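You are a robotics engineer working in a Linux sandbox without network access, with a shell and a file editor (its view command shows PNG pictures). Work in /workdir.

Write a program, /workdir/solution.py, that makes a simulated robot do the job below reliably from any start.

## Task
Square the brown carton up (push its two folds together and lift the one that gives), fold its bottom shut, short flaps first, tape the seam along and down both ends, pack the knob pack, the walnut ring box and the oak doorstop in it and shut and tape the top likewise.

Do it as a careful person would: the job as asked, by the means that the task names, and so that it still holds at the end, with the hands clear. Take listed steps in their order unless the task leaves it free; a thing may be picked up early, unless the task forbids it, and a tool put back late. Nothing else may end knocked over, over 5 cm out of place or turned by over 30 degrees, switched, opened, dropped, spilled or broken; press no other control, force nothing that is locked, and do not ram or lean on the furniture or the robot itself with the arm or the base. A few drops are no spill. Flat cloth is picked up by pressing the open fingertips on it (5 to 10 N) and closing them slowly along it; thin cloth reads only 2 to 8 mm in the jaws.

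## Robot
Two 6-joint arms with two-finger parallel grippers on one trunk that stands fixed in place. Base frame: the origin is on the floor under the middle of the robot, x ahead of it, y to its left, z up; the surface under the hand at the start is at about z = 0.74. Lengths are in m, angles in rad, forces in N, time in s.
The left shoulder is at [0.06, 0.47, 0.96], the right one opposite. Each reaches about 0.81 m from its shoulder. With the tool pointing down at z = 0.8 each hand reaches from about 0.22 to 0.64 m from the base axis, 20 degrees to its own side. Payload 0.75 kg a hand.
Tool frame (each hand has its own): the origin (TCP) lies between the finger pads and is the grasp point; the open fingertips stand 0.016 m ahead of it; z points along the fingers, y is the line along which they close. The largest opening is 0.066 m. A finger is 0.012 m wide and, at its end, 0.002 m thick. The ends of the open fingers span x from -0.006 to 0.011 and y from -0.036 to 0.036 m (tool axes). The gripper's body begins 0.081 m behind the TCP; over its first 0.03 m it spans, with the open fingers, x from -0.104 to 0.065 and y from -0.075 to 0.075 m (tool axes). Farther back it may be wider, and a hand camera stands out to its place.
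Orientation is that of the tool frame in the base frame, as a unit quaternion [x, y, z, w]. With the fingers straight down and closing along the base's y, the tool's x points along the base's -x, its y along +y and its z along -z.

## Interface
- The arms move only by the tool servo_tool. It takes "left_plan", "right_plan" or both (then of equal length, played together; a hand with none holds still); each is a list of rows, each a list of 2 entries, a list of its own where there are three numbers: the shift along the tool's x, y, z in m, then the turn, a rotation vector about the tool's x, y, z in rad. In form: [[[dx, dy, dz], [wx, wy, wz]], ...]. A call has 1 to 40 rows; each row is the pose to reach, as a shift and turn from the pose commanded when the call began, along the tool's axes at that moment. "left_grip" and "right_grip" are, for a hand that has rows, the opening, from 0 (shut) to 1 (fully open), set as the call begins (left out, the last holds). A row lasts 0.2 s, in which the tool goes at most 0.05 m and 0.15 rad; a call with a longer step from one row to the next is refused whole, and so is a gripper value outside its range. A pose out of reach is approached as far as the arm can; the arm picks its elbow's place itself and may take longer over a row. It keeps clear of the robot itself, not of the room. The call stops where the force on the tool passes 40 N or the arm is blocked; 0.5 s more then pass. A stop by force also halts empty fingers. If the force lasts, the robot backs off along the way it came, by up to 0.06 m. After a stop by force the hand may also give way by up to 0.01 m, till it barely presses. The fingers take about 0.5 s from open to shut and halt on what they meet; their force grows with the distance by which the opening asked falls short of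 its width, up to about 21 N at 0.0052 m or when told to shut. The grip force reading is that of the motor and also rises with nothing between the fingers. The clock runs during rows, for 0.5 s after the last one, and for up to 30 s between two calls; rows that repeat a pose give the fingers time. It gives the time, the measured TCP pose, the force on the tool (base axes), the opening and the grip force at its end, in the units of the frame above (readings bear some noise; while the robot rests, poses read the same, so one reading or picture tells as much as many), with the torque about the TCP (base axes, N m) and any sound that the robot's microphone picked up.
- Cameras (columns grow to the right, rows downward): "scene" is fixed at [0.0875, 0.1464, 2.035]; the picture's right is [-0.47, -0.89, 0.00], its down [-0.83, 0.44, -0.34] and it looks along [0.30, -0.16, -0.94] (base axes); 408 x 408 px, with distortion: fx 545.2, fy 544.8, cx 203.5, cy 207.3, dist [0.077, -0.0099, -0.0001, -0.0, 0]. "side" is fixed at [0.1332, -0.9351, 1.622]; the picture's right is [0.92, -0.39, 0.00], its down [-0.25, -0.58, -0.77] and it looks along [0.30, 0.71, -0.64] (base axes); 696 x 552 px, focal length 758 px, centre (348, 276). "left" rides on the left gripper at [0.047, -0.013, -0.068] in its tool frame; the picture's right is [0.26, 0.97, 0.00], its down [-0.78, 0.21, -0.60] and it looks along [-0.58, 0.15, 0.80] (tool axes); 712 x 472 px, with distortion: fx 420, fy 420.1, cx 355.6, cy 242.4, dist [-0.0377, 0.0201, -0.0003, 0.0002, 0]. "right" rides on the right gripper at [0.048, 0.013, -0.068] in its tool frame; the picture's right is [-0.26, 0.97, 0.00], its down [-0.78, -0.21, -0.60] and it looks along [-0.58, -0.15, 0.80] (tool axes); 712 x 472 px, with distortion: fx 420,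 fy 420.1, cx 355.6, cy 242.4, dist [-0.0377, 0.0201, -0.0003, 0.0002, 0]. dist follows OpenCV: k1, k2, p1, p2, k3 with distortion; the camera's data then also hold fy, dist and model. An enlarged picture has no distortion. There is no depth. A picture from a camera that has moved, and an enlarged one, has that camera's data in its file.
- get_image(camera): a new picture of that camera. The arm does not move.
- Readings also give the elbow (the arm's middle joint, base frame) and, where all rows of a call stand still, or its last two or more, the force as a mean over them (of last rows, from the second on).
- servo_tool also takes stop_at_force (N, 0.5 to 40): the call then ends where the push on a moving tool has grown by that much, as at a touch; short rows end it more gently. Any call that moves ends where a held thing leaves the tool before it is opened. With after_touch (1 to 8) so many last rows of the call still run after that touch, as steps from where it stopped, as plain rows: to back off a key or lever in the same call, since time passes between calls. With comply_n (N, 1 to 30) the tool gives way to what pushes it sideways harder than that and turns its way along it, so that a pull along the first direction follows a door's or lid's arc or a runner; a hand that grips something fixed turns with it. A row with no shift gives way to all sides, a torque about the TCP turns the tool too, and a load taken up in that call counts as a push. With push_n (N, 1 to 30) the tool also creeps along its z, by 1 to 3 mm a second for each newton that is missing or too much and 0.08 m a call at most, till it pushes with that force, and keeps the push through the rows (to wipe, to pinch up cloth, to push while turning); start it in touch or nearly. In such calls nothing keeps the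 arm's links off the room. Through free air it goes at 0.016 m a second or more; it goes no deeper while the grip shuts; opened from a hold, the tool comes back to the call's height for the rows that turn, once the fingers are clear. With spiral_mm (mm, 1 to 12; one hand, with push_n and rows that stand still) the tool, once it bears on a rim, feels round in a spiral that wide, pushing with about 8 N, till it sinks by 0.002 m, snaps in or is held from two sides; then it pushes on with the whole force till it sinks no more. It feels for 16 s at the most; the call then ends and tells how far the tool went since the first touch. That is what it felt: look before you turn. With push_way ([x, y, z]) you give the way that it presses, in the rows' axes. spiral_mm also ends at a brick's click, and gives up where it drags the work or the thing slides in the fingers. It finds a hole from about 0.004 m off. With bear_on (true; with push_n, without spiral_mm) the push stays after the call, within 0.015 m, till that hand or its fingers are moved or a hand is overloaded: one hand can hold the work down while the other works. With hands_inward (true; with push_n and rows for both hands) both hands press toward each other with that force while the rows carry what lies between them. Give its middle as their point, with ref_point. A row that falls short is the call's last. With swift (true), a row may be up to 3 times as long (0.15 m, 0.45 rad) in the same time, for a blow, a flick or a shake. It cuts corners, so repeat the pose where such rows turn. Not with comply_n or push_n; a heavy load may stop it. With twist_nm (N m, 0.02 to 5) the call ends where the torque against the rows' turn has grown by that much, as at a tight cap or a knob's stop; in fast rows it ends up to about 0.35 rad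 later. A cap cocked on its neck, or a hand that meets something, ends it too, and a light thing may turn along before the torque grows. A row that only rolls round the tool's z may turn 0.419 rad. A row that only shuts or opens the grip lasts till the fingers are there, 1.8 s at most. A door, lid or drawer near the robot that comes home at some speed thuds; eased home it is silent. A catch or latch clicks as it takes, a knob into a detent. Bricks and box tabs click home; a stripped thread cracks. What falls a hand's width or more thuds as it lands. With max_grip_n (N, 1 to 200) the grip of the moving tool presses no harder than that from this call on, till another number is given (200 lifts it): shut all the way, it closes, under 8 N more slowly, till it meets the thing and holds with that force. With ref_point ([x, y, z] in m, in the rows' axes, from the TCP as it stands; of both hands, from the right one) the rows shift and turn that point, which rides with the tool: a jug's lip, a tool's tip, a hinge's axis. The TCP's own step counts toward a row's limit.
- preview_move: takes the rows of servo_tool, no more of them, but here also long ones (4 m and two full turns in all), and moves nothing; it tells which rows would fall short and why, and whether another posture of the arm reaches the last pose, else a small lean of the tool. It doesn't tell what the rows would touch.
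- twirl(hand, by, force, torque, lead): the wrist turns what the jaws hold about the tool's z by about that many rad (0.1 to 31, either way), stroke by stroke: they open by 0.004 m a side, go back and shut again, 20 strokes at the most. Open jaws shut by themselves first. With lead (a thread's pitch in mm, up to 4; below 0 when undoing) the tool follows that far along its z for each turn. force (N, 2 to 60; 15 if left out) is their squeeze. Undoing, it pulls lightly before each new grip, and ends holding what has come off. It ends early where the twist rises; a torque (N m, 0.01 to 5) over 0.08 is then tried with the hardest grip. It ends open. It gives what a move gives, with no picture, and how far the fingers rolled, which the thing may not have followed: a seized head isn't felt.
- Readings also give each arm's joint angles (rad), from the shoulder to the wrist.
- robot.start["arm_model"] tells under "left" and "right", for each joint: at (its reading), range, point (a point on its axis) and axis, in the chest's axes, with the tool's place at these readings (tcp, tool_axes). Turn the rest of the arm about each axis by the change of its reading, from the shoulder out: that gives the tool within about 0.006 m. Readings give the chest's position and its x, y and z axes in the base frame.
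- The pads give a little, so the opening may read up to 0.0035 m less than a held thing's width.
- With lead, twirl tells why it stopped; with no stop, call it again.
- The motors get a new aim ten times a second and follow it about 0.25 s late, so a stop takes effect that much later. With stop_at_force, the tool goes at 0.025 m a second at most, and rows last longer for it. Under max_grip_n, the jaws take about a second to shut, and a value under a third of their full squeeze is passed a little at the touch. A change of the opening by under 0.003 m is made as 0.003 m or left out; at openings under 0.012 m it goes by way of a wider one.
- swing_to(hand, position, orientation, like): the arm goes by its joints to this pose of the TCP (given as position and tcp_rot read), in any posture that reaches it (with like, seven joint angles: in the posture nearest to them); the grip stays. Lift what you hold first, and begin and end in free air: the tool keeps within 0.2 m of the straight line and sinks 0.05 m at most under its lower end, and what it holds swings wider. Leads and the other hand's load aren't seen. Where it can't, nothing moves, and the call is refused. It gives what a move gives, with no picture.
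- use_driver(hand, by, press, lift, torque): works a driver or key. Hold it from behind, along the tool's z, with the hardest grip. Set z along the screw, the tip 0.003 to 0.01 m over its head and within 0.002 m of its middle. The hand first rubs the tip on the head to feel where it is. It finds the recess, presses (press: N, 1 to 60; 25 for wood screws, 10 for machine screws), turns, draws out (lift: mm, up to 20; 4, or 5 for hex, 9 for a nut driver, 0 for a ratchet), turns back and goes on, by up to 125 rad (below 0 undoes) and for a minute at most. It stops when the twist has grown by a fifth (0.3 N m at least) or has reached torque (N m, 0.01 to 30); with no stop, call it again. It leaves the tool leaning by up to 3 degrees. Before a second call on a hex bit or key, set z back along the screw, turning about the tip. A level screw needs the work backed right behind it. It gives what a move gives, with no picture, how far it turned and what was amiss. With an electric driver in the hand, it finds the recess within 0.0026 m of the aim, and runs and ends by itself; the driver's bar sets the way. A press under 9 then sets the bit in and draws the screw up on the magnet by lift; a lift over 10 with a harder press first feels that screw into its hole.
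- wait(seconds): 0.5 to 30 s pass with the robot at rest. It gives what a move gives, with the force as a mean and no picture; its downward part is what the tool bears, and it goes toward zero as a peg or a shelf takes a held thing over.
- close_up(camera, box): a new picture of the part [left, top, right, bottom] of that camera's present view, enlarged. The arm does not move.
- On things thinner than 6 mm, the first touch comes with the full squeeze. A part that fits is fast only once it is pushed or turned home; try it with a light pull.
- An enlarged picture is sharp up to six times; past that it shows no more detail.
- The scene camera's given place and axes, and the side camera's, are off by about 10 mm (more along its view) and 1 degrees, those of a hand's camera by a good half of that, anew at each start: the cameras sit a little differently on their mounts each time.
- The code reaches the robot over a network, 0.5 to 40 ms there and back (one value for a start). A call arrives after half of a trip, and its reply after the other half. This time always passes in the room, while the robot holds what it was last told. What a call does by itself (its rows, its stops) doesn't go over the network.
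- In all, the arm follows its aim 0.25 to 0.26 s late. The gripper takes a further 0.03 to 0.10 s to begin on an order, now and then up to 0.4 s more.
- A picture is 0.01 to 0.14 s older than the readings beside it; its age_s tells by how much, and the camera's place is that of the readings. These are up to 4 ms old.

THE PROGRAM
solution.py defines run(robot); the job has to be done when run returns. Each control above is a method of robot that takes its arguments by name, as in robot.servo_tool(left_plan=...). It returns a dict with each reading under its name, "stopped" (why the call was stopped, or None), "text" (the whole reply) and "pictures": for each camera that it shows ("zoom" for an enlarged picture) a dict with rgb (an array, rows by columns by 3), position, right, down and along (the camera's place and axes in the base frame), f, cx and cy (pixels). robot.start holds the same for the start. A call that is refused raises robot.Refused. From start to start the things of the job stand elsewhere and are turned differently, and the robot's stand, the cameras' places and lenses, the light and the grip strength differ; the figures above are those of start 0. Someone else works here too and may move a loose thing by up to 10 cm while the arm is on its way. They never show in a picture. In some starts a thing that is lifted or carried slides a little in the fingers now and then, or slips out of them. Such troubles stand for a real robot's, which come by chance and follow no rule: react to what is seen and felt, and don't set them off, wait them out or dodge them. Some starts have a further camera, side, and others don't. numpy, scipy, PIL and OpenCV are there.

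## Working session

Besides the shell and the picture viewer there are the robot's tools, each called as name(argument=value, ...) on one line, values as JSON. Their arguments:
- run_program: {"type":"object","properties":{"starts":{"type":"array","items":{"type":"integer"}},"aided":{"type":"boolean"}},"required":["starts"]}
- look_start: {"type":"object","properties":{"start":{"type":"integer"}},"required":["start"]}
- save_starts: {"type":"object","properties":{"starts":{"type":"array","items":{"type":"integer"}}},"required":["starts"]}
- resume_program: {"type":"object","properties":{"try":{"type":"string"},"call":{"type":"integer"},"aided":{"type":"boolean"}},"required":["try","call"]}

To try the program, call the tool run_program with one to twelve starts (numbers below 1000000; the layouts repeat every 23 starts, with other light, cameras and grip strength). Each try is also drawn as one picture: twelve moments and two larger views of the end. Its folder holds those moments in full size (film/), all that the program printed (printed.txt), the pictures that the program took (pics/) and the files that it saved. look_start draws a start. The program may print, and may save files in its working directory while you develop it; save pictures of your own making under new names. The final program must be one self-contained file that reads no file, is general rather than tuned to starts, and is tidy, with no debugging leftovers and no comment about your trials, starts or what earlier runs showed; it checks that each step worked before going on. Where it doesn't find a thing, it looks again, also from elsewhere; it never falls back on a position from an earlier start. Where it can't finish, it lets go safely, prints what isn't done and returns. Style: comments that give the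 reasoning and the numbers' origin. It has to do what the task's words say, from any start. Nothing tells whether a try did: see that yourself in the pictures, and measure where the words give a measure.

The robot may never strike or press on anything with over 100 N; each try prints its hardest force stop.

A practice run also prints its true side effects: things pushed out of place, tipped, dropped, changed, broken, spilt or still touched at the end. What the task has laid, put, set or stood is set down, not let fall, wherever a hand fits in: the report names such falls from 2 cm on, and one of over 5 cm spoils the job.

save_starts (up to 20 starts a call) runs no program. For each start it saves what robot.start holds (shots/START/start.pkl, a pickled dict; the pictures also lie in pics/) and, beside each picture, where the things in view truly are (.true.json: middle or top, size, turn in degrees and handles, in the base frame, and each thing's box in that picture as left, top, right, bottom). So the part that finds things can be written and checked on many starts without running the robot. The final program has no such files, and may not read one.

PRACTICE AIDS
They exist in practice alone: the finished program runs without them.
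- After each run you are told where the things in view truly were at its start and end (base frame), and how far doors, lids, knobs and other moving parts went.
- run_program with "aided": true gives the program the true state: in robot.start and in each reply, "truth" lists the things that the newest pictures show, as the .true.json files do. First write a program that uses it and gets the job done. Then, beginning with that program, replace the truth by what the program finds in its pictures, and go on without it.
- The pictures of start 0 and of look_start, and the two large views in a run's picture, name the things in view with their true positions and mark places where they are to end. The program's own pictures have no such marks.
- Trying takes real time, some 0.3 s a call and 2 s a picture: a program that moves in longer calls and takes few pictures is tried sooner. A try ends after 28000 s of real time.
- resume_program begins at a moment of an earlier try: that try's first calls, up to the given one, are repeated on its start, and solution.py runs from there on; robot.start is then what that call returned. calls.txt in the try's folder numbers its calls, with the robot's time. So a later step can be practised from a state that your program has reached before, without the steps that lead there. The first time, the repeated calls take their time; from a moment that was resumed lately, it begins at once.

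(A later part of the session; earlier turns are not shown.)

```bash
cd /workdir; wc src/*.py; cat src/j_tape.py
```

```text
   460   2733  21824 src/a_core.py
   168   1111   9091 src/b_view.py
   137    819   7830 src/c_cal.py
   132    863   6433 src/d_things.py
   119    836   6686 src/e_look.py
   230   1539  13324 src/f_items.py
   159   1103   9734 src/g_square.py
   182   1034   9641 src/h_flip.py
   109    690   6052 src/i_flaps.py
   259   1829  14574 src/j_tape.py
    72    399   3533 src/k_pack.py
    68    259   2463 src/z_job.py
  2095  13215 111185 total


# ------------------------------------------------------------------------------------------ taping

# The gun at work, in the carton's frame: nose down, with the tape trailing toward +x.
NOSE_DOWN = turn_y(90) @ turn_x(90)
# The handle is taken just behind the roll. The gun swivels in the pads there, and slides on by some millimetres.
GUN_PIVOT = shift(-0.046, -0.017, 0.028)
GUN_HANG = shift(-0.053, -0.018, 0.032) @ turn_y(-36) @ turn_z(180) @ DOWN @ shift(z=TIP)
# Seen edge on, the gun also shows its roller and the tape that runs to it.
GUN_IN_HAND = GUN_SHAPE + [np.vstack([cylinder(141, -50, 12.5, (5, 53)), block((79,), (43,), (5, 53))])]
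READY = (140, 40, -55)      # off the far end; see gun_hand


class Taper(Folder):
    """Tapes the seam with the gun in the right hand."""

    taped = False       # the gun has been all along the seam
    gun_away = False    # it has been taken up, and has not yet been seen back in its place
    gun_home = None
    roller_stop = READY
    misses = 0          # how often the tape has not taken everywhere

    def gun_ways(self, gun, hang=34):
        """The hand's ways while the gun's nose stays on the table: as the gun swivels up in the fingers until it hangs
        at an angle, and as the hand then stands it steeply on its nose and lifts it.

        The wrist's roll has a gap of 12 degrees just about here; if need be the gun is taken and left that much askew.
        """
        def arc(stages, askew):
            return [gun @ shift(0.2 * (1 - cos(slope)), 0, 0.2 * sin(slope)) @ GUN_PIVOT @ turn_y(tilt)
                    @ turn_z(180 - askew) @ DOWN @ shift(z=0.008) for slope, tilt in stages]

        arm = self.right
        askew = next((askew for askew in (0, 3, -3, 6, -6, 9, -9, 12, -12) if arm.posture_for(
            arc([(0, 0), (45, 10)], askew - 2.5) + arc([(45, 10), (0, 0)], askew + 2.5)) is not None), 0)
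        swivel, steepen = (arc(np.linspace(*ends, 9), askew) for ends in itertools.pairwise([(0, 0), (hang, 0), (hang + 22, 22)]))
        # Where the gun lies far out, the arm has to draw it in on its nose meanwhile.
        back = next(back for back in np.arange(0, 0.5, 0.01) if norm(arm.wrist(shift(-back) @ steepen[-1])) < arm.REACH - 0.015)
        steepen = [shift(-share * back) @ pose for share, pose in zip(np.linspace(0, 1, len(steepen)), steepen)]
        return swivel, steepen + [shift(back / 2 - 0.06, 0, 0.08) @ steepen[-1]]

    def check_gun(self):
        if not 0.017 < self.right.width < 0.028:     # the handle is 24 mm thick
            raise Failed("the tape gun is not in the hand")

    def take_gun(self):
        """Takes the gun so that it sits at about 35 degrees to the hand, at which the arm gets it round both ends.

        In a light grip it swivels under its own weight. Then it is gripped hard and stood steeply on its nose
        before it is lifted, so that it swivels no farther.
        """
        arm = self.right
        self.close_in(self.gun, lambda: {arm: [shift(0.03, 0, 0.16) @ self.gun_ways(self.gun.pose)[0][0]]},
                      by_hand=True, grip=0.75)
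        swivel, steepen = self.gun_ways(self.gun.pose)
        hand = swivel[0]
        self.approach({arm: [shift(z=0.1) @ hand, *swivel]})
        self.settle({arm: shift(z=0.05) @ hand})
        self.settle({arm: hand}, step=0.012)
        self.stay([arm], grip=0.0, hold=8, max_grip_n=10)
        self.check_gun()
        if self.gun_home is None or not (self.gun_away or self.gun_is_home()):      # somebody else may have moved it
            self.gun_home = self.gun.pose
        self.held, self.gun.seen, self.gun_away = GUN_HANG, False, True
        arm.load, arm.put_back = [place(inv(self.held), solid) for solid in GUN_IN_HAND], self.put_gun_back
        self.settle({arm: swivel}, step=0.02, within=0.005, hold=3)
        self.stay([arm], grip=0.0, hold=4, max_grip_n=200)
        self.move({arm: steepen}, step=0.02)

    def see_gun(self, swivels=range(-16, 33, 8)):
        """Sees how the gun sits in the hand, and returns whether that could be made out."""
        arm = self.right
        self.check_gun()
        views = [self.hand_view(arm), self.zoom(place(arm.pose @ inv(self.held), (0.03, 0, 0.029)), 0.4)]
        self.held, support = self.seat(arm, self.held, GUN_IN_HAND, reddish, views, swivels)
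        return support > 0.55

    def put_gun_back(self):
        """Goes the way of taking it backward, as the gun would jam in the fingers if it were pushed down on its nose."""
        arm, home = self.right, self.gun_home @ shift(-0.007)       # by this much it has slid on
        swivel, steepen = self.gun_ways(home)
        self.swing_gun(self.postures_for({arm: [steepen[-1], *swivel[::-1]]})[arm])
        self.see_gun()
        swivel, steepen = self.gun_ways(home, hang=np.degrees(np.arccos(-self.held[2, 2])))
        self.learn([arm])
        self.settle({arm: [shift(z=0.012) @ pose for pose in steepen[::-1]]}, 0.004, LEVEL, step=0.02)
        self.settle({arm: swivel[::-1]}, step=0.015, within=0.004)
        self.grip([arm], 0.05)
        arm.load, self.gun.seen = [], True
        self.gun.state[:] = *self.gun_home[:2, 3], yaw_of(self.gun_home)
        self.rise([arm], 0.16)
        self.debug("gun back")
        self.park(arm)

    def tidy_gun(self):
        """Leaves the gun where it was taken from, also if it has slipped out of the hand on the way."""
        if not self.right.load:
            self.find(self.gun)
            if not self.gun_is_home():
                self.take_gun()
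        if self.right.load:
            self.put_gun_back()
        self.find(self.gun)
        if not self.gun_is_home():
            raise Failed("the tape gun does not lie where it was")
        self.gun_away = False

    def gun_is_home(self):
        return np.all(np.less(distance(self.gun.pose, self.gun_home), (0.025, 0.25)))

    def gun_hand(self, x, z, lean):
        """The hand for the roller's middle at x and z (mm, from the middle of the rim) and the gun's lean toward -x.

        The gun leans less where the arm would not reach.
        """
        roller = self.carton.facing(TAPE_YAW) @ shift(x / 1000, 0, self.rim + z / 1000)
        hands = [roller @ turn_y(-share * lean) @ NOSE_DOWN @ shift(*-ROLLER) @ self.held for share in np.linspace(1, 0.75, 16)]
        return next((hand for hand in hands if norm(self.right.wrist(hand)) < self.right.REACH), hands[-1])

    def swing_gun(self, end):
        """Swings to a posture with the gun's nose kept down. On the direct way it would come up, and the gun would swivel."""
        arm, start = self.right, self.right.posture
        for share in (0.25, 0.5, 0.75):
            direct = start + share * (end - start)
            hand = arm.actual(direct)
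            roll_axis = (hand @ inv(self.held))[:3, 2]
            steep = turn_z(np.degrees(np.arctan2(roll_axis[1], roll_axis[0]))) @ turn_y(72) @ self.held
            postures = arm.solutions(shift(*arm.wrist(hand) - arm.wrist(steep)) @ steep)
            change = min((wrap(joints - direct, 2 * np.pi) for joints in postures), key=norm)
            self.swing({arm: np.clip(direct + change, *arm.limits.T)}, hold=0)
        self.swing({arm: end}, hold=2)

    def bring_gun(self):
        """Brings the gun to the far end and sees how it sits in the hand."""
        arm, stops = self.right, [(150, 70, 0), (125, -30, -62), (0, 15, 0), (-122, -18, 62)]
        self.swing_gun(self.postures_for({arm: [self.gun_hand(*stop) for stop in stops]})[arm])
        self.move({arm: self.gun_hand(*READY)}, hold=2)
        if not self.see_gun():
            raise Failed("it cannot be seen how the tape gun sits in the hand")

    def roll(self, *stops, push=None, along="xyz", within=0.003):
        """Leads the roller through stops (see gun_hand) and makes it catch up along some of the carton's axes.

        It may push with a force meanwhile. A gun that is pressed on swivels square to the card, so it is held square.
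        """
        arm, frame = self.right, self.carton.facing(TAPE_YAW)[:3, :3]
        arm.point = place(inv(self.held), ROLLER)
        stops = np.vstack([np.linspace(a, b, 5)[1:] for a, b in itertools.pairwise([self.roller_stop, *stops])])
        self.roller_stop, axes = stops[-1], frame.T[[axis in along for axis in "xyz"]]
        self.move({arm: [self.gun_hand(*stop) for stop in stops]}, step=0.008, turn=0.07, push=push and {arm: frame @ push})
        arm.slant = np.clip(arm.slant + 0.8 * rotvec_of(arm.goal @ inv(arm.pose)), -0.07, 0.07)
        if push:    # what gun and carton give is made up for
            way = arm.force / norm(push)
            arm.deeper = way * np.clip(place(arm.pose - arm.goal, arm.point) @ way, 0, 0.01)
            self.learn([arm], axes, arm.point, within)
            self.stay([arm])
        self.catch_up([arm], within, axes, arm.point)
        self.debug("roll", self.roller_stop)
        self.check_gun()

    def aim_anew(self):
        """The carton may have given way and the gun swivelled, and the tape takes only within 12 mm of the seam's line."""
        self.see_gun(swivels=(0,))
        self.glance(self.carton, glimpse=True)

    def hold_down(self, inward, up, lean):
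        """The left hand steps to another place, so far inward of its crease, and presses the carton down there."""
        left, spot = self.left, self.on_long_flap(self.left, inward, up, lean)
        self.settle({left: shift(z=0.025) @ left.goal}, 0.008, np.eye(3)[2:], step=0.01)
        self.settle({left: shift(z=0.025) @ spot}, 0.003, LEVEL, step=0.01)
        self.press({left: spot}, 20, step=0.008)

    def lay_tape(self):
        """Rolls the tape up the far end, along the seam and down the near end, in one strip.

        The roller touches the ends at x = 111 and the top at z = 16. The tape takes from about 4 N on, and bridges
        up to 40 mm where it is not pressed. The gun twists in the grip unless it leans nearly the way that it pushes.
        """
        left, roll, force = self.left, self.roll, 6.5 + min(self.misses, 2)
        on_far_end, on_top, on_near_end = (-force, 0, 0), (0, 0, -8), (force, 0, 0)
        self.roller_stop = READY
        roll((135, 5, -62), within=0.008)
        roll((118, -28, -62), within=0.004)
        roll((111, -28, -62), push=on_far_end, along="y")
        roll((111, -12, -62), push=on_far_end, along="yz", within=0.004)
        # The roller would catch under the rim, so it is lifted round the corners.
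        roll((118, -10, -62), (116, 22, -45), within=0.006)
        self.aim_anew()
        roll((100, 26, -25), (86, 24, -5), within=0.004)
        roll((86, 16, -5), push=on_top, along="y")
        roll((52, 16, 0), push=on_top, along="y")
        self.hold_down(0.02, 0.006, 50)      # the tape now holds the flaps, and the left hand makes way
        roll((-20, 16, 5), push=on_top, along="y")
        roll((-90, 16, 15), push=on_top, along="y")
        lean = 76 if self.rim == RIM_BOTTOM_UP else 66      # lower down, the hand would meet the robot's stand
        roll((-94, 24, 20), (-118, 22, 45), (-122, 5, lean), within=0.01)
        self.hold_down(0.045, 0.002, 5)      # only the very ends of the fingers do not slide on card
        self.aim_anew()
        roll((-118, -10, lean), within=0.004)
        roll((-111, -10, lean), push=on_near_end, along="y")
        roll((-111, -42, lean), push=on_near_end, along="yz", within=0.004)
        # The roll would meet the rim before the blade meets the card, but the tape parts as the gun is drawn away.
        roll((-135, -36, lean - 9), (-160, -20, 45), (-165, 70, 25), along="")
        self.taped, left.busy = True, False
        self.move({left: [self.on_long_flap(left, 0.04, 0.02, 10), self.on_long_flap(left, -0.01, 0.07, 35)]})
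        self.park(left)
        roll((-60, 110, 0), along="")

    def end_views(self):
        """Each hand looks at the end of the carton that is on its side, the right one from as far round as it reaches."""
        ends = {self.left: turn_z(180) @ shift(0.1), self.right: shift(0.1) @ turn_z(-30)}
        self.approach({arm: [self.carton.facing(TAPE_YAW) @ end @ shift(0.06, 0, self.rim + 0.04) @ turn_y(35)
                             @ turn_z(180) @ DOWN] for arm, end in ends.items()}, grip=1.0, hold=2)
        views = [self.hand_view(arm) for arm in self.arms]
        self.park()
        return views

    def check_tape(self):
        """Looks at the seam from above and at each end from a hand. Taped card is redder than the card beside it."""
        def redder(view, points):
            """By how much, on the paler of the two sides of the seam."""
            def tone(*offsets):
                pixels = view.project(place(pose, np.array(points)[:, None] + np.outer(offsets, (0, 1, 0))))
                return np.median(sample(view.red, pixels), axis=1)

            return np.min([tone(*side * np.r_[0.008, 0.012, 0.016]) - tone(*side * np.r_[0.034, 0.04, 0.046])
                           for side in (1, -1)], axis=0)

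        self.find_standing()
        pose, above = self.carton.facing(TAPE_YAW), self.close_view(self.carton, self.carton.state)
        near, far = self.end_views()
        # The tape measures 0.1 to 0.25 and bare card under 0.02; where the tape glares, another view shows it.
        seam = [(x, 0, self.rim + 0.002) for x in np.linspace(-0.084, 0.084, 15)]
        along = np.mean(np.max([redder(view, seam) for view in (above, near, far)], axis=0) > 0.04)
        # Down the ends only what runs on from the rim counts, as the other side's tape comes up to meet it.
        ends = [redder(view, [(x, 0, self.rim - depth) for depth in np.arange(0.0125, 0.07, 0.005)]) > 0.07
                for view, x in ((near, -0.0985), (far, 0.0985))]
        down = [0.01 + 0.005 * np.cumprod(taped).sum() for taped in ends]
        self.debug("tape", along, down, (above, near, far))
        if along < 0.9 or min(down) < 0.033:
            self.misses += 1
            raise Failed("the tape does not run all along the seam and down both ends")

    def shut(self):
        """Shuts and tapes the upper side. After trouble it goes on from where it had got to."""
        if not self.flaps[2]:
            self.fold_short_flaps()
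        if not self.taped:
            if self.gun_away:
                self.find(self.gun)
            self.fold_long_flaps()
            self.take_gun()
            self.bring_gun()
            self.lay_tape()
        self.tidy_gun()
        self.taped = False
        self.check_tape()
        self.flaps = (90,) * 4
```

```bash
cd /workdir; cat src/a_core.py
```

```text
"""Squares up a flat carton, shuts and tapes its bottom, packs three things, shuts and tapes its top.

Lengths are in metres. Poses are 4 x 4 matrices; a hand's pose is that of the point between its
fingertips, with the tool's axes. Joint angles are in radians, all other angles in degrees.
"""
import itertools
from collections import namedtuple
from contextlib import suppress
from functools import partial

import cv2
import numpy as np
from scipy.optimize import least_squares
from scipy.spatial.transform import Rotation

TABLE = 0.74        # height of the table top; both hands feel for it, which ties all heights to it
TIP = 0.016         # the fingertips stand this far ahead of the TCP
FULL_OPEN = 0.066


class Failed(Exception):
    """A step did not have the effect that it should have."""


# ---------------------------------------------------------------------------------------- geometry

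def shift(x=0.0, y=0.0, z=0.0):
    pose = np.eye(4)
    pose[:3, 3] = x, y, z
    return pose


def motion(offset, rotvec):
    pose = shift(*offset)
    pose[:3, :3] = cv2.Rodrigues(np.asarray(rotvec, float))[0]
    return pose


def turn_x(angle):
    return motion((0, 0, 0), (np.radians(angle), 0, 0))


def turn_y(angle):
    return motion((0, 0, 0), (0, np.radians(angle), 0))


def turn_z(angle):
    return motion((0, 0, 0), (0, 0, np.radians(angle)))


def on_table(x, y, yaw=0.0):
    return shift(x, y, TABLE) @ turn_z(yaw)


def yaw_of(pose):
    return np.degrees(np.arctan2(pose[1, 0], pose[0, 0]))


def rotvec_of(pose):
    return Rotation.from_matrix(pose[:3, :3]).as_rotvec()


def place(pose, points):
    return np.asarray(points, float) @ pose[:3, :3].T + pose[:3, 3]


def blend(a, b, share):
    """The pose that lies the given share of the way from a to b."""
    pose = a @ motion((0, 0, 0), share * rotvec_of(inv(a) @ b))
    pose[:3, 3] = a[:3, 3] + share * (b[:3, 3] - a[:3, 3])
    return pose


def distance(a, b):
    """How far apart two poses are, as a length and as an angle in radians."""
    return norm(a[:3, 3] - b[:3, 3]), norm(rotvec_of(inv(a) @ b))


def wrap(angle, period=360.0):
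    return (angle + period / 2) % period - period / 2


def sin(angle):
    return np.sin(np.radians(angle))


def cos(angle):
    return np.cos(np.radians(angle))


def block(xs, ys, zs):
    """The corners of a block; its bounds are given in millimetres."""
    return np.array(list(itertools.product(xs, ys, zs)), float) / 1000


inv, norm = np.linalg.inv, np.linalg.norm
DOWN = turn_y(180)  # fingers down and closing along y; the bulky side of the hand points to +x
LEVEL = np.eye(3)[:2]


# -------------------------------------------------------------------------------------------- arms

# The hand as convex solids, measured in pictures of it: finger rail, camera, bulky side, wrist.
HAND_BODY = [block((-21, 21), (-80, 80), (-122, -95)), block((22, 65), (-26, 26), (-113, -88)),
             block((-125, -22), (-22, 22), (-160, -113)), block((-35, 35), (-35, 35), (-230, -120))]


def fingers(width):
    """The last 45 mm of both fingers, which taper to their tips, as measured in pictures."""
    one = np.vstack([block((-1.4, 8.5), (0.2, 1.3), (0,)), block((-18.3, 17.2), (5.1, 21.5), (-45,))])
    return [(one + (0, width / 2, 0)) * (1, side, 1) for side in (1, -1)]


def whole_fingers(width, start=0.0):
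    """Both fingers, generously, from a distance behind their tips up to the rail."""
    one = np.vstack([block((-3 - 0.4 * start, 10 + 0.3 * start), (-1, 3 + 0.5 * start), (1 - start,)),
                     block((-30, 30), (-1, 38), (-70, -95))])
    return [(one + (0, width / 2, 0)) * (1, side, 1) for side in (1, -1)]


def hand_at(pose, width):
    return [place(pose, part) for part in HAND_BODY + whole_fingers(width)]


HAND_POINTS = np.vstack(hand_at(np.eye(4), FULL_OPEN) + fingers(FULL_OPEN))


class Arm:
    """One arm's kinematics, with the errors of its readings: an offset for each joint and a shift."""

    # Link lengths, and the upper arm's built-in bend, as robot.start["arm_model"] has them.
    UPPER, FORE, HAND, BEND = 0.3059, 0.3000, 0.1997 + TIP, 0.1974
    REACH = 0.592   # of the wrist; a stretched arm cannot make up for its sag
    STIFFNESS = np.array([72, 225, 220, 95, 140, 30])   # N m per rad, from the joints' lag under known loads

    def __init__(self, name, start):
        self.name = name
        self.side = 1 if name == "left" else -1
        model = start["arm_model"][name]
        self.shoulder = np.add(model["point"][1], start["chest position"])
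        self.limits = np.delete(model["range"], 2, axis=0) + (0.02, -0.02)  # joint 3 is a dummy
        self.errors = np.zeros(9)
        self.load = []      # what the hand holds, as solids in its own frame
        self.put_back = None    # the step that returns this to where it was taken from
        self.busy = False   # it holds the work, and must not be parked for a better view
        self.far = 0.615    # the leaflets' stands begin here at the nearest
        self.read(start)
        self.rebase()

    def read(self, reply):
        self.joints = np.delete(reply[self.name + "_joint angles"], 2)
        turned = Rotation.from_quat(reply[self.name + "_tcp_rot"]).as_rotvec()
        self.reading = motion(reply[self.name + "_position"], turned) @ shift(z=TIP)
        self.width = reply[self.name + "_grip_width"]
        self.pressure = reply[self.name + "_wrist_force"][2] - 2    # on the way down, 2 N of it are the joints' friction

    def rebase(self):
        """Takes the measured pose for the commanded one, as the robot does after a stop."""
        self.command = self.reading
        self.aim_at(self.joints)

    def aim_at(self, posture):
        self.goal, self.posture = self.actual(posture), posture
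        self.lead = np.zeros(3)     # how far the command has to lie beyond the goal for the hand to get there
        self.slant = np.zeros(3)    # the same for its attitude, as a rotation vector; this matters only with a long tool
        self.force = np.zeros(3)    # what the hand is to push with at the goal
        self.point = np.zeros(3)    # where it pushes, in its own frame: with the fingertips or with a tool
        self.deeper = np.zeros(3)   # how much farther than reckoned it has to be sent for that

    def led(self, pose):
        """What has to be commanded for a pose."""
        turned = motion((0, 0, 0), self.slant) @ pose
        return shift(*self.lead + self.deeper + place(pose - turned, self.point)) @ turned

    def leaning(self, lean, roll):
        """The hand's attitude, leaning out to its own side. At a roll of 90 its bulky side is outward, at -90 inward."""
        return turn_x(-self.side * lean) @ turn_z(self.side * roll) @ DOWN

    def nominal(self, joints):
        waist, upper, elbow, roll, pitch, spin = np.degrees(joints)
        base = shift(*self.shoulder) @ turn_z(-self.side * waist)
        wrist = (base @ turn_y(upper + np.degrees(self.BEND)) @ shift(z=self.UPPER)
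                 @ turn_y(elbow - 90 - np.degrees(self.BEND)) @ shift(x=self.FORE))
        return (wrist @ turn_x(-self.side * roll) @ turn_y(pitch) @ turn_x(-self.side * spin)
                @ turn_y(90) @ shift(z=self.HAND))

    def actual(self, joints, errors=None):
        errors = self.errors if errors is None else errors
        return shift(*errors[6:]) @ self.nominal(joints + errors[:6])

    @property
    def pose(self):
        return self.actual(self.joints) @ inv(self.nominal(self.joints)) @ self.reading

    def jacobian(self, joints):
        moved = [place(self.nominal(joints + step), self.point) for step in 1e-5 * np.eye(6)]
        return (moved - place(self.nominal(joints), self.point)) / 1e-5

    def give(self, joints, force):
        """How far the soft joints must be commanded past a posture for the hand to push with a force."""
        return self.jacobian(joints) @ force / self.STIFFNESS if force.any() else 0.0

    def hardness(self):
        """The force for each metre by which fingertips that cannot slide are sent deeper; it is 1 to 5 N a millimetre."""
        jacobian = self.jacobian(self.joints)
        return inv(jacobian.T / self.STIFFNESS @ jacobian)[2, 2]

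    def solids(self):
        """The whole arm as convex solids, a little too large, for telling what it hides."""
        pose, bulk = self.pose, block(*[(-48, 48)] * 3)
        waist, upper = np.degrees(self.joints[:2])
        elbow = place(shift(*self.shoulder) @ turn_z(-self.side * waist) @ turn_y(upper + np.degrees(self.BEND)),
                      (0, 0, self.UPPER))
        links = itertools.pairwise([self.shoulder, elbow, place(pose, (0, 0, -self.HAND))])
        return [np.vstack([bulk + a, bulk + b]) for a, b in links] + hand_at(pose, self.width)

    def wrist(self, pose):
        return pose[:3, 3] - self.HAND * pose[:3, 2] - self.errors[6:] - self.shoulder

    def solutions(self, pose):
        """Both postures (as they would be read) for a pose; one beyond reach gives the stretched arm."""
        wrist = self.wrist(pose)
        span = min(norm(wrist), self.UPPER + self.FORE - 0.004)
        azimuth, rise = np.arctan2(wrist[1], wrist[0]), np.arcsin(wrist[2] / norm(wrist))
        at_shoulder = np.arccos((self.UPPER ** 2 + span ** 2 - self.FORE ** 2) / (2 * self.UPPER * span))
        at_wrist = np.arcsin(np.sin(at_shoulder) * self.UPPER / self.FORE)
        upper, droop = np.pi / 2 - rise - at_shoulder - self.BEND, at_wrist - rise
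        rest = inv(turn_z(np.degrees(azimuth)) @ turn_y(np.degrees(droop))) @ pose @ turn_y(-90)
        found = []
        for flip in (1, -1):
            roll = np.arctan2(flip * rest[1, 0], -flip * rest[2, 0])
            spin = np.arctan2(flip * rest[0, 1], flip * rest[0, 2])
            joints = np.array([-self.side * azimuth, upper, droop + np.pi / 2 - upper, -self.side * roll,
                               flip * np.arccos(np.clip(rest[0, 0], -1, 1)), -self.side * spin])
            found.append(wrap(joints - self.errors[:6], 2 * np.pi))
        return found

    def follow(self, poses, posture, slack):
        """The postures that lead through neighbouring poses from the given one on."""
        path = []
        for pose in poses:
            turns = [wrap(joints - posture, 2 * np.pi) for joints in self.solutions(pose)]
            posture = np.clip(posture + min(turns, key=norm), *self.limits.T)
            short, askew = distance(self.actual(posture), pose)
            if short > slack or askew > 10 * slack:
                raise Failed(f"the {self.name} arm does not reach {np.round(pose[:3, 3], 3)}")
            path.append(posture)
        return path

    def posture_for(self, poses):
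        """The posture from which the arm gets through all poses farthest from its joints' ends, or None."""
        if max(norm(self.wrist(pose)) for pose in poses) > self.REACH:
            return None
        dense = [poses[0]] + interpolate({self: poses[0]}, {self: poses}, 0.03, 0.2)[self]
        best, best_room = None, -np.inf
        for first in self.solutions(poses[0]):
            try:
                path = np.array(self.follow(dense, first, slack=0.002))
            except Failed:
                continue
            room = min((path - self.limits[:, 0])[:, 3:].min(), (self.limits[:, 1] - path)[:, 3:].min())
            if room > best_room:
                best, best_room = path[0], room
        return best

    def parked(self, wrist):
        """The arm drawn in high and to its own side, out of the scene camera's view of the work."""
        return np.r_[-0.7, -0.65, 2.2, wrist]

    def route(self, end, obstacles):
        """Postures up to `end`, so close to each other that the robot follows the same joint path."""
        def through(*stops):
            return [joints for a, b in itertools.pairwise(stops)
                    for joints in np.linspace(a, b, int(np.abs(b - a).max() / 0.12) + 2)[1:]]

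        def raised(joints, height):
            pose = self.actual(joints)
            pose[2, 3] = height + max(self.actual(ends)[2, 3] for ends in (start, end))
            return np.clip(min(self.solutions(pose), key=lambda other: norm(other - joints)), *self.limits.T)

        def drawn_in(joints, share):
            return joints + share * (self.parked(joints[3:]) - joints)

        # The arm goes no farther out of its way than it must, and rather keeps a load over the table.
        start = self.posture
        floor = min(TABLE + 0.08, *(self.outline(joints)[:, 2].min() - 0.005 for joints in (start, end)))
        detours = ([(drawn_in, 0)] + [(raised, height) for height in (0.01, 0.04, 0.1, 0.2) if self.load]
                   + [(drawn_in, share) for share in (0.3, 0.6, 1)])
        for detour, amount in detours:
            path = through(start, detour(start, amount), detour(end, amount), end)
            if self.stays_clear(path, floor, obstacles):
                break
        return path

    def outline(self, joints):
        return place(self.actual(joints), np.vstack([HAND_POINTS, *self.load]))

    def stays_clear(self, postures, floor, obstacles=(), margin=0.03):
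        """Whether hand and load stay above a floor, the robot's stand and upright cylinders, and short of the leaflets.

        The stand reaches to x = 0.2 and z = 0.833. Leaflets that face the robot lean back; those that face away
        overhang to 35 mm behind their foot.
        """
        x, y, z = np.vstack([self.outline(joints) for joints in postures]).T
        return (np.all(z > np.where(x < 0.2 + margin, 0.833 + 0.6 * margin, floor))
                and np.all((x < self.far + np.minimum(0.005 + 0.45 * (z - TABLE), 0.03)) | (z > 1.03))
                and all(np.all((z > top) | (np.hypot(x - cx, y - cy) > radius)) for cx, cy, radius, top in obstacles))


def interpolate(starts, paths, step, turn):
    """Fills in poses, the same number for each arm, so that none is more than a step from the last."""
    dense = {arm: [starts[arm]] for arm in paths}
    for i in range(max(map(len, paths.values()))):
        legs = {arm: (dense[arm][-1], path[min(i, len(path) - 1)]) for arm, path in paths.items()}
        count = max(np.max(np.divide(distance(*leg), (step, turn))) for leg in legs.values())
        count = max(1, int(np.ceil(count - 1e-6)))
        for arm, leg in legs.items():
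            dense[arm] += [blend(*leg, (j + 1) / count) for j in range(count)]
    return {arm: poses[1:] for arm, poses in dense.items()}


def together(steps):
    """Turns a list of poses for several hands into a path for each hand."""
    return {arm: [poses[arm] for poses in steps] for arm in steps[0]}


class Mover:
    """Moves the hands to true poses, in spite of the readings' errors and the soft joints."""

    def __init__(self, robot):
        self.robot = robot
        self.left, self.right = self.arms = Arm("left", robot.start), Arm("right", robot.start)

    def play(self, postures, grip=None, hold=1, **options):
        """Sends the arms through postures, as rows of tool poses."""
        paths = {arm: [arm.nominal(joints) @ shift(z=-TIP) for joints in path] for arm, path in postures.items()}
        rows = interpolate({arm: arm.command @ shift(z=-TIP) for arm in paths}, paths, 0.048, 0.145)
        rows = {arm: poses + poses[-1:] * hold for arm, poses in rows.items()}
        if grip is not None:
            options.update({arm.name + "_grip": grip[arm] if isinstance(grip, dict) else grip for arm in rows})
        for first in range(0, max(map(len, rows.values())), 40):
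            for arm, poses in rows.items():
                steps = [shift(z=TIP) @ inv(arm.command) @ pose for pose in poses[first:first + 40]]
                options[arm.name + "_plan"] = [[s[:3, 3].tolist(), rotvec_of(s).tolist()] for s in steps]
            reply = self.robot.servo_tool(**options)
            trouble = reply["stopped"] or next((reply[key] for key in reply if "out of reach" in key), None)
            for arm in self.arms:
                arm.read(reply)
                if reply["stopped"] or any(key.startswith(arm.name) and "out of reach" in key for key in reply):
                    arm.rebase()
                elif arm in rows:
                    arm.command = rows[arm][first:first + 40][-1] @ shift(z=TIP)
                    if trouble:
                        arm.aim_at(arm.joints)
            if trouble:
                raise Failed(trouble)

    def move(self, paths, step=0.03, turn=0.12, push=None, **options):
        """Moves straight through true poses; on the way each hand's push changes to the given one, or to none."""
        paths = {arm: path if isinstance(path, list) else [path] for arm, path in paths.items()}
        dense = interpolate({arm: arm.goal for arm in paths}, paths, step, turn)
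        postures, forces, push = {}, {}, push or {}
        for arm, poses in dense.items():
            arm.deeper *= arm in push
            slack = 0.012 + distance(arm.goal, arm.led(arm.goal))[0]
            postures[arm] = arm.follow([arm.led(pose) for pose in poses], arm.posture, slack)
            forces[arm] = np.linspace(arm.force, push.get(arm, np.zeros(3)), len(poses) + 1)[1:]
        self.play({arm: [joints + arm.give(joints, force) for joints, force in zip(path, forces[arm])]
                   for arm, path in postures.items()}, **options)
        for arm, poses in dense.items():
            arm.goal, arm.posture, arm.force = poses[-1], postures[arm][-1], forces[arm][-1]

    def learn(self, arms, axes=np.eye(3), point=(0, 0, 0), within=0.0):
        """Leads from now on by what the hands' point trails along the axes. Returns the arms that trailed."""
        lags = {arm: axes.T @ axes @ (place(arm.goal, point) - place(arm.pose, point)) for arm in arms}
        trailing = [arm for arm in arms if norm(lags[arm]) > within]
        for arm in trailing:
            arm.lead = np.clip(arm.lead + 0.9 * lags[arm], -0.03, (0.03, 0.03, 0.04))
        return trailing

    def settle(self, paths, within=0.002, axes=np.eye(3), point=(0, 0, 0), **options):
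        """Moves, then corrects along the given axes until the hands' point is where it should be."""
        self.move(paths, **options)
        self.catch_up(paths, within, axes, point)

    def catch_up(self, arms, within, axes=np.eye(3), point=(0, 0, 0)):
        for _ in range(4):
            trailing = self.learn(arms, axes, point, within)
            if not trailing:
                break
            self.stay(trailing)

    def press(self, paths, force, within=2.5, **options):
        """Moves while pressing down, then corrects the hands' heights until each of them reads that force."""
        self.move(paths, push={arm: (0, 0, -force) for arm in paths}, **options)
        for _ in range(4):
            amiss = [arm for arm in paths if abs(arm.pressure - force) > within]
            if not amiss:
                break
            for arm in amiss:
                arm.deeper[2] -= np.clip(0.8 * (force - arm.pressure) / arm.hardness(), -0.005, 0.005)
            self.stay(amiss)

    def stay(self, arms, **options):
        self.move({arm: arm.goal for arm in arms}, push={arm: arm.force for arm in arms}, **options)

    def grip(self, arms, width):
        self.stay(arms, grip=min(width / FULL_OPEN, 1.0), hold=3)

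    def rise(self, arms, height, **options):
        self.move({arm: shift(z=height) @ arm.goal for arm in arms}, **options)

    def obstacles(self):
        return []

    def swing(self, postures, **options):
        """Goes joint by joint to postures, by way of the parking place where the direct way is unsafe."""
        for arm, end in postures.items():
            if arm.posture[4] * end[4] < 0:
                self.bend_over(arm, end)
        self.play({arm: arm.route(end, self.obstacles()) for arm, end in postures.items()}, **options)
        for arm, end in postures.items():
            arm.aim_at(end)
            if np.abs(arm.joints - end).max() > 0.5:
                arm.aim_at(arm.joints)
                raise Failed(f"the {arm.name} arm ended in another posture")

    def bend_over(self, arm, end):
        """Bends the wrist to its other side. Rows of poses cannot lead through a straight wrist."""
        before, after = (arm.parked((end[3], np.copysign(0.5, joints[4]), end[5])) for joints in (arm.posture, end))
        self.swing({arm: before}, hold=0)
        tcp = arm.nominal(after) @ shift(z=-TIP)
        arm.read(self.robot.swing_to(hand=arm.name, position=tcp[:3, 3].tolist(), like=np.insert(after, 2, 0).tolist(),
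                                     orientation=Rotation.from_matrix(tcp[:3, :3]).as_quat().tolist()))
        arm.command, arm.posture = arm.nominal(after), after

    @staticmethod
    def postures_for(plans):
        postures = {arm: arm.posture_for(plan) for arm, plan in plans.items()}
        if any(posture is None for posture in postures.values()):
            raise Failed("the work is out of reach")
        return postures

    def approach(self, plans, **options):
        """Swings to the first pose of each plan, in a posture that serves for the whole plan."""
        self.swing(self.postures_for(plans), **options)

    @staticmethod
    def in_reach(plan, options):
        """The first of the options for which the arms get through plan(option)."""
        for option in options:
            if all(arm.posture_for(poses) is not None for arm, poses in plan(option).items()):
                return option
        raise Failed("the work is out of reach")

    def park(self, *arms):
        away = {arm: arm.parked(arm.posture[3:]) for arm in arms or self.arms if not arm.busy}
        away = {arm: posture for arm, posture in away.items() if np.abs(posture - arm.posture).max() > 0.05}
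        if away:
            self.swing(away)
```

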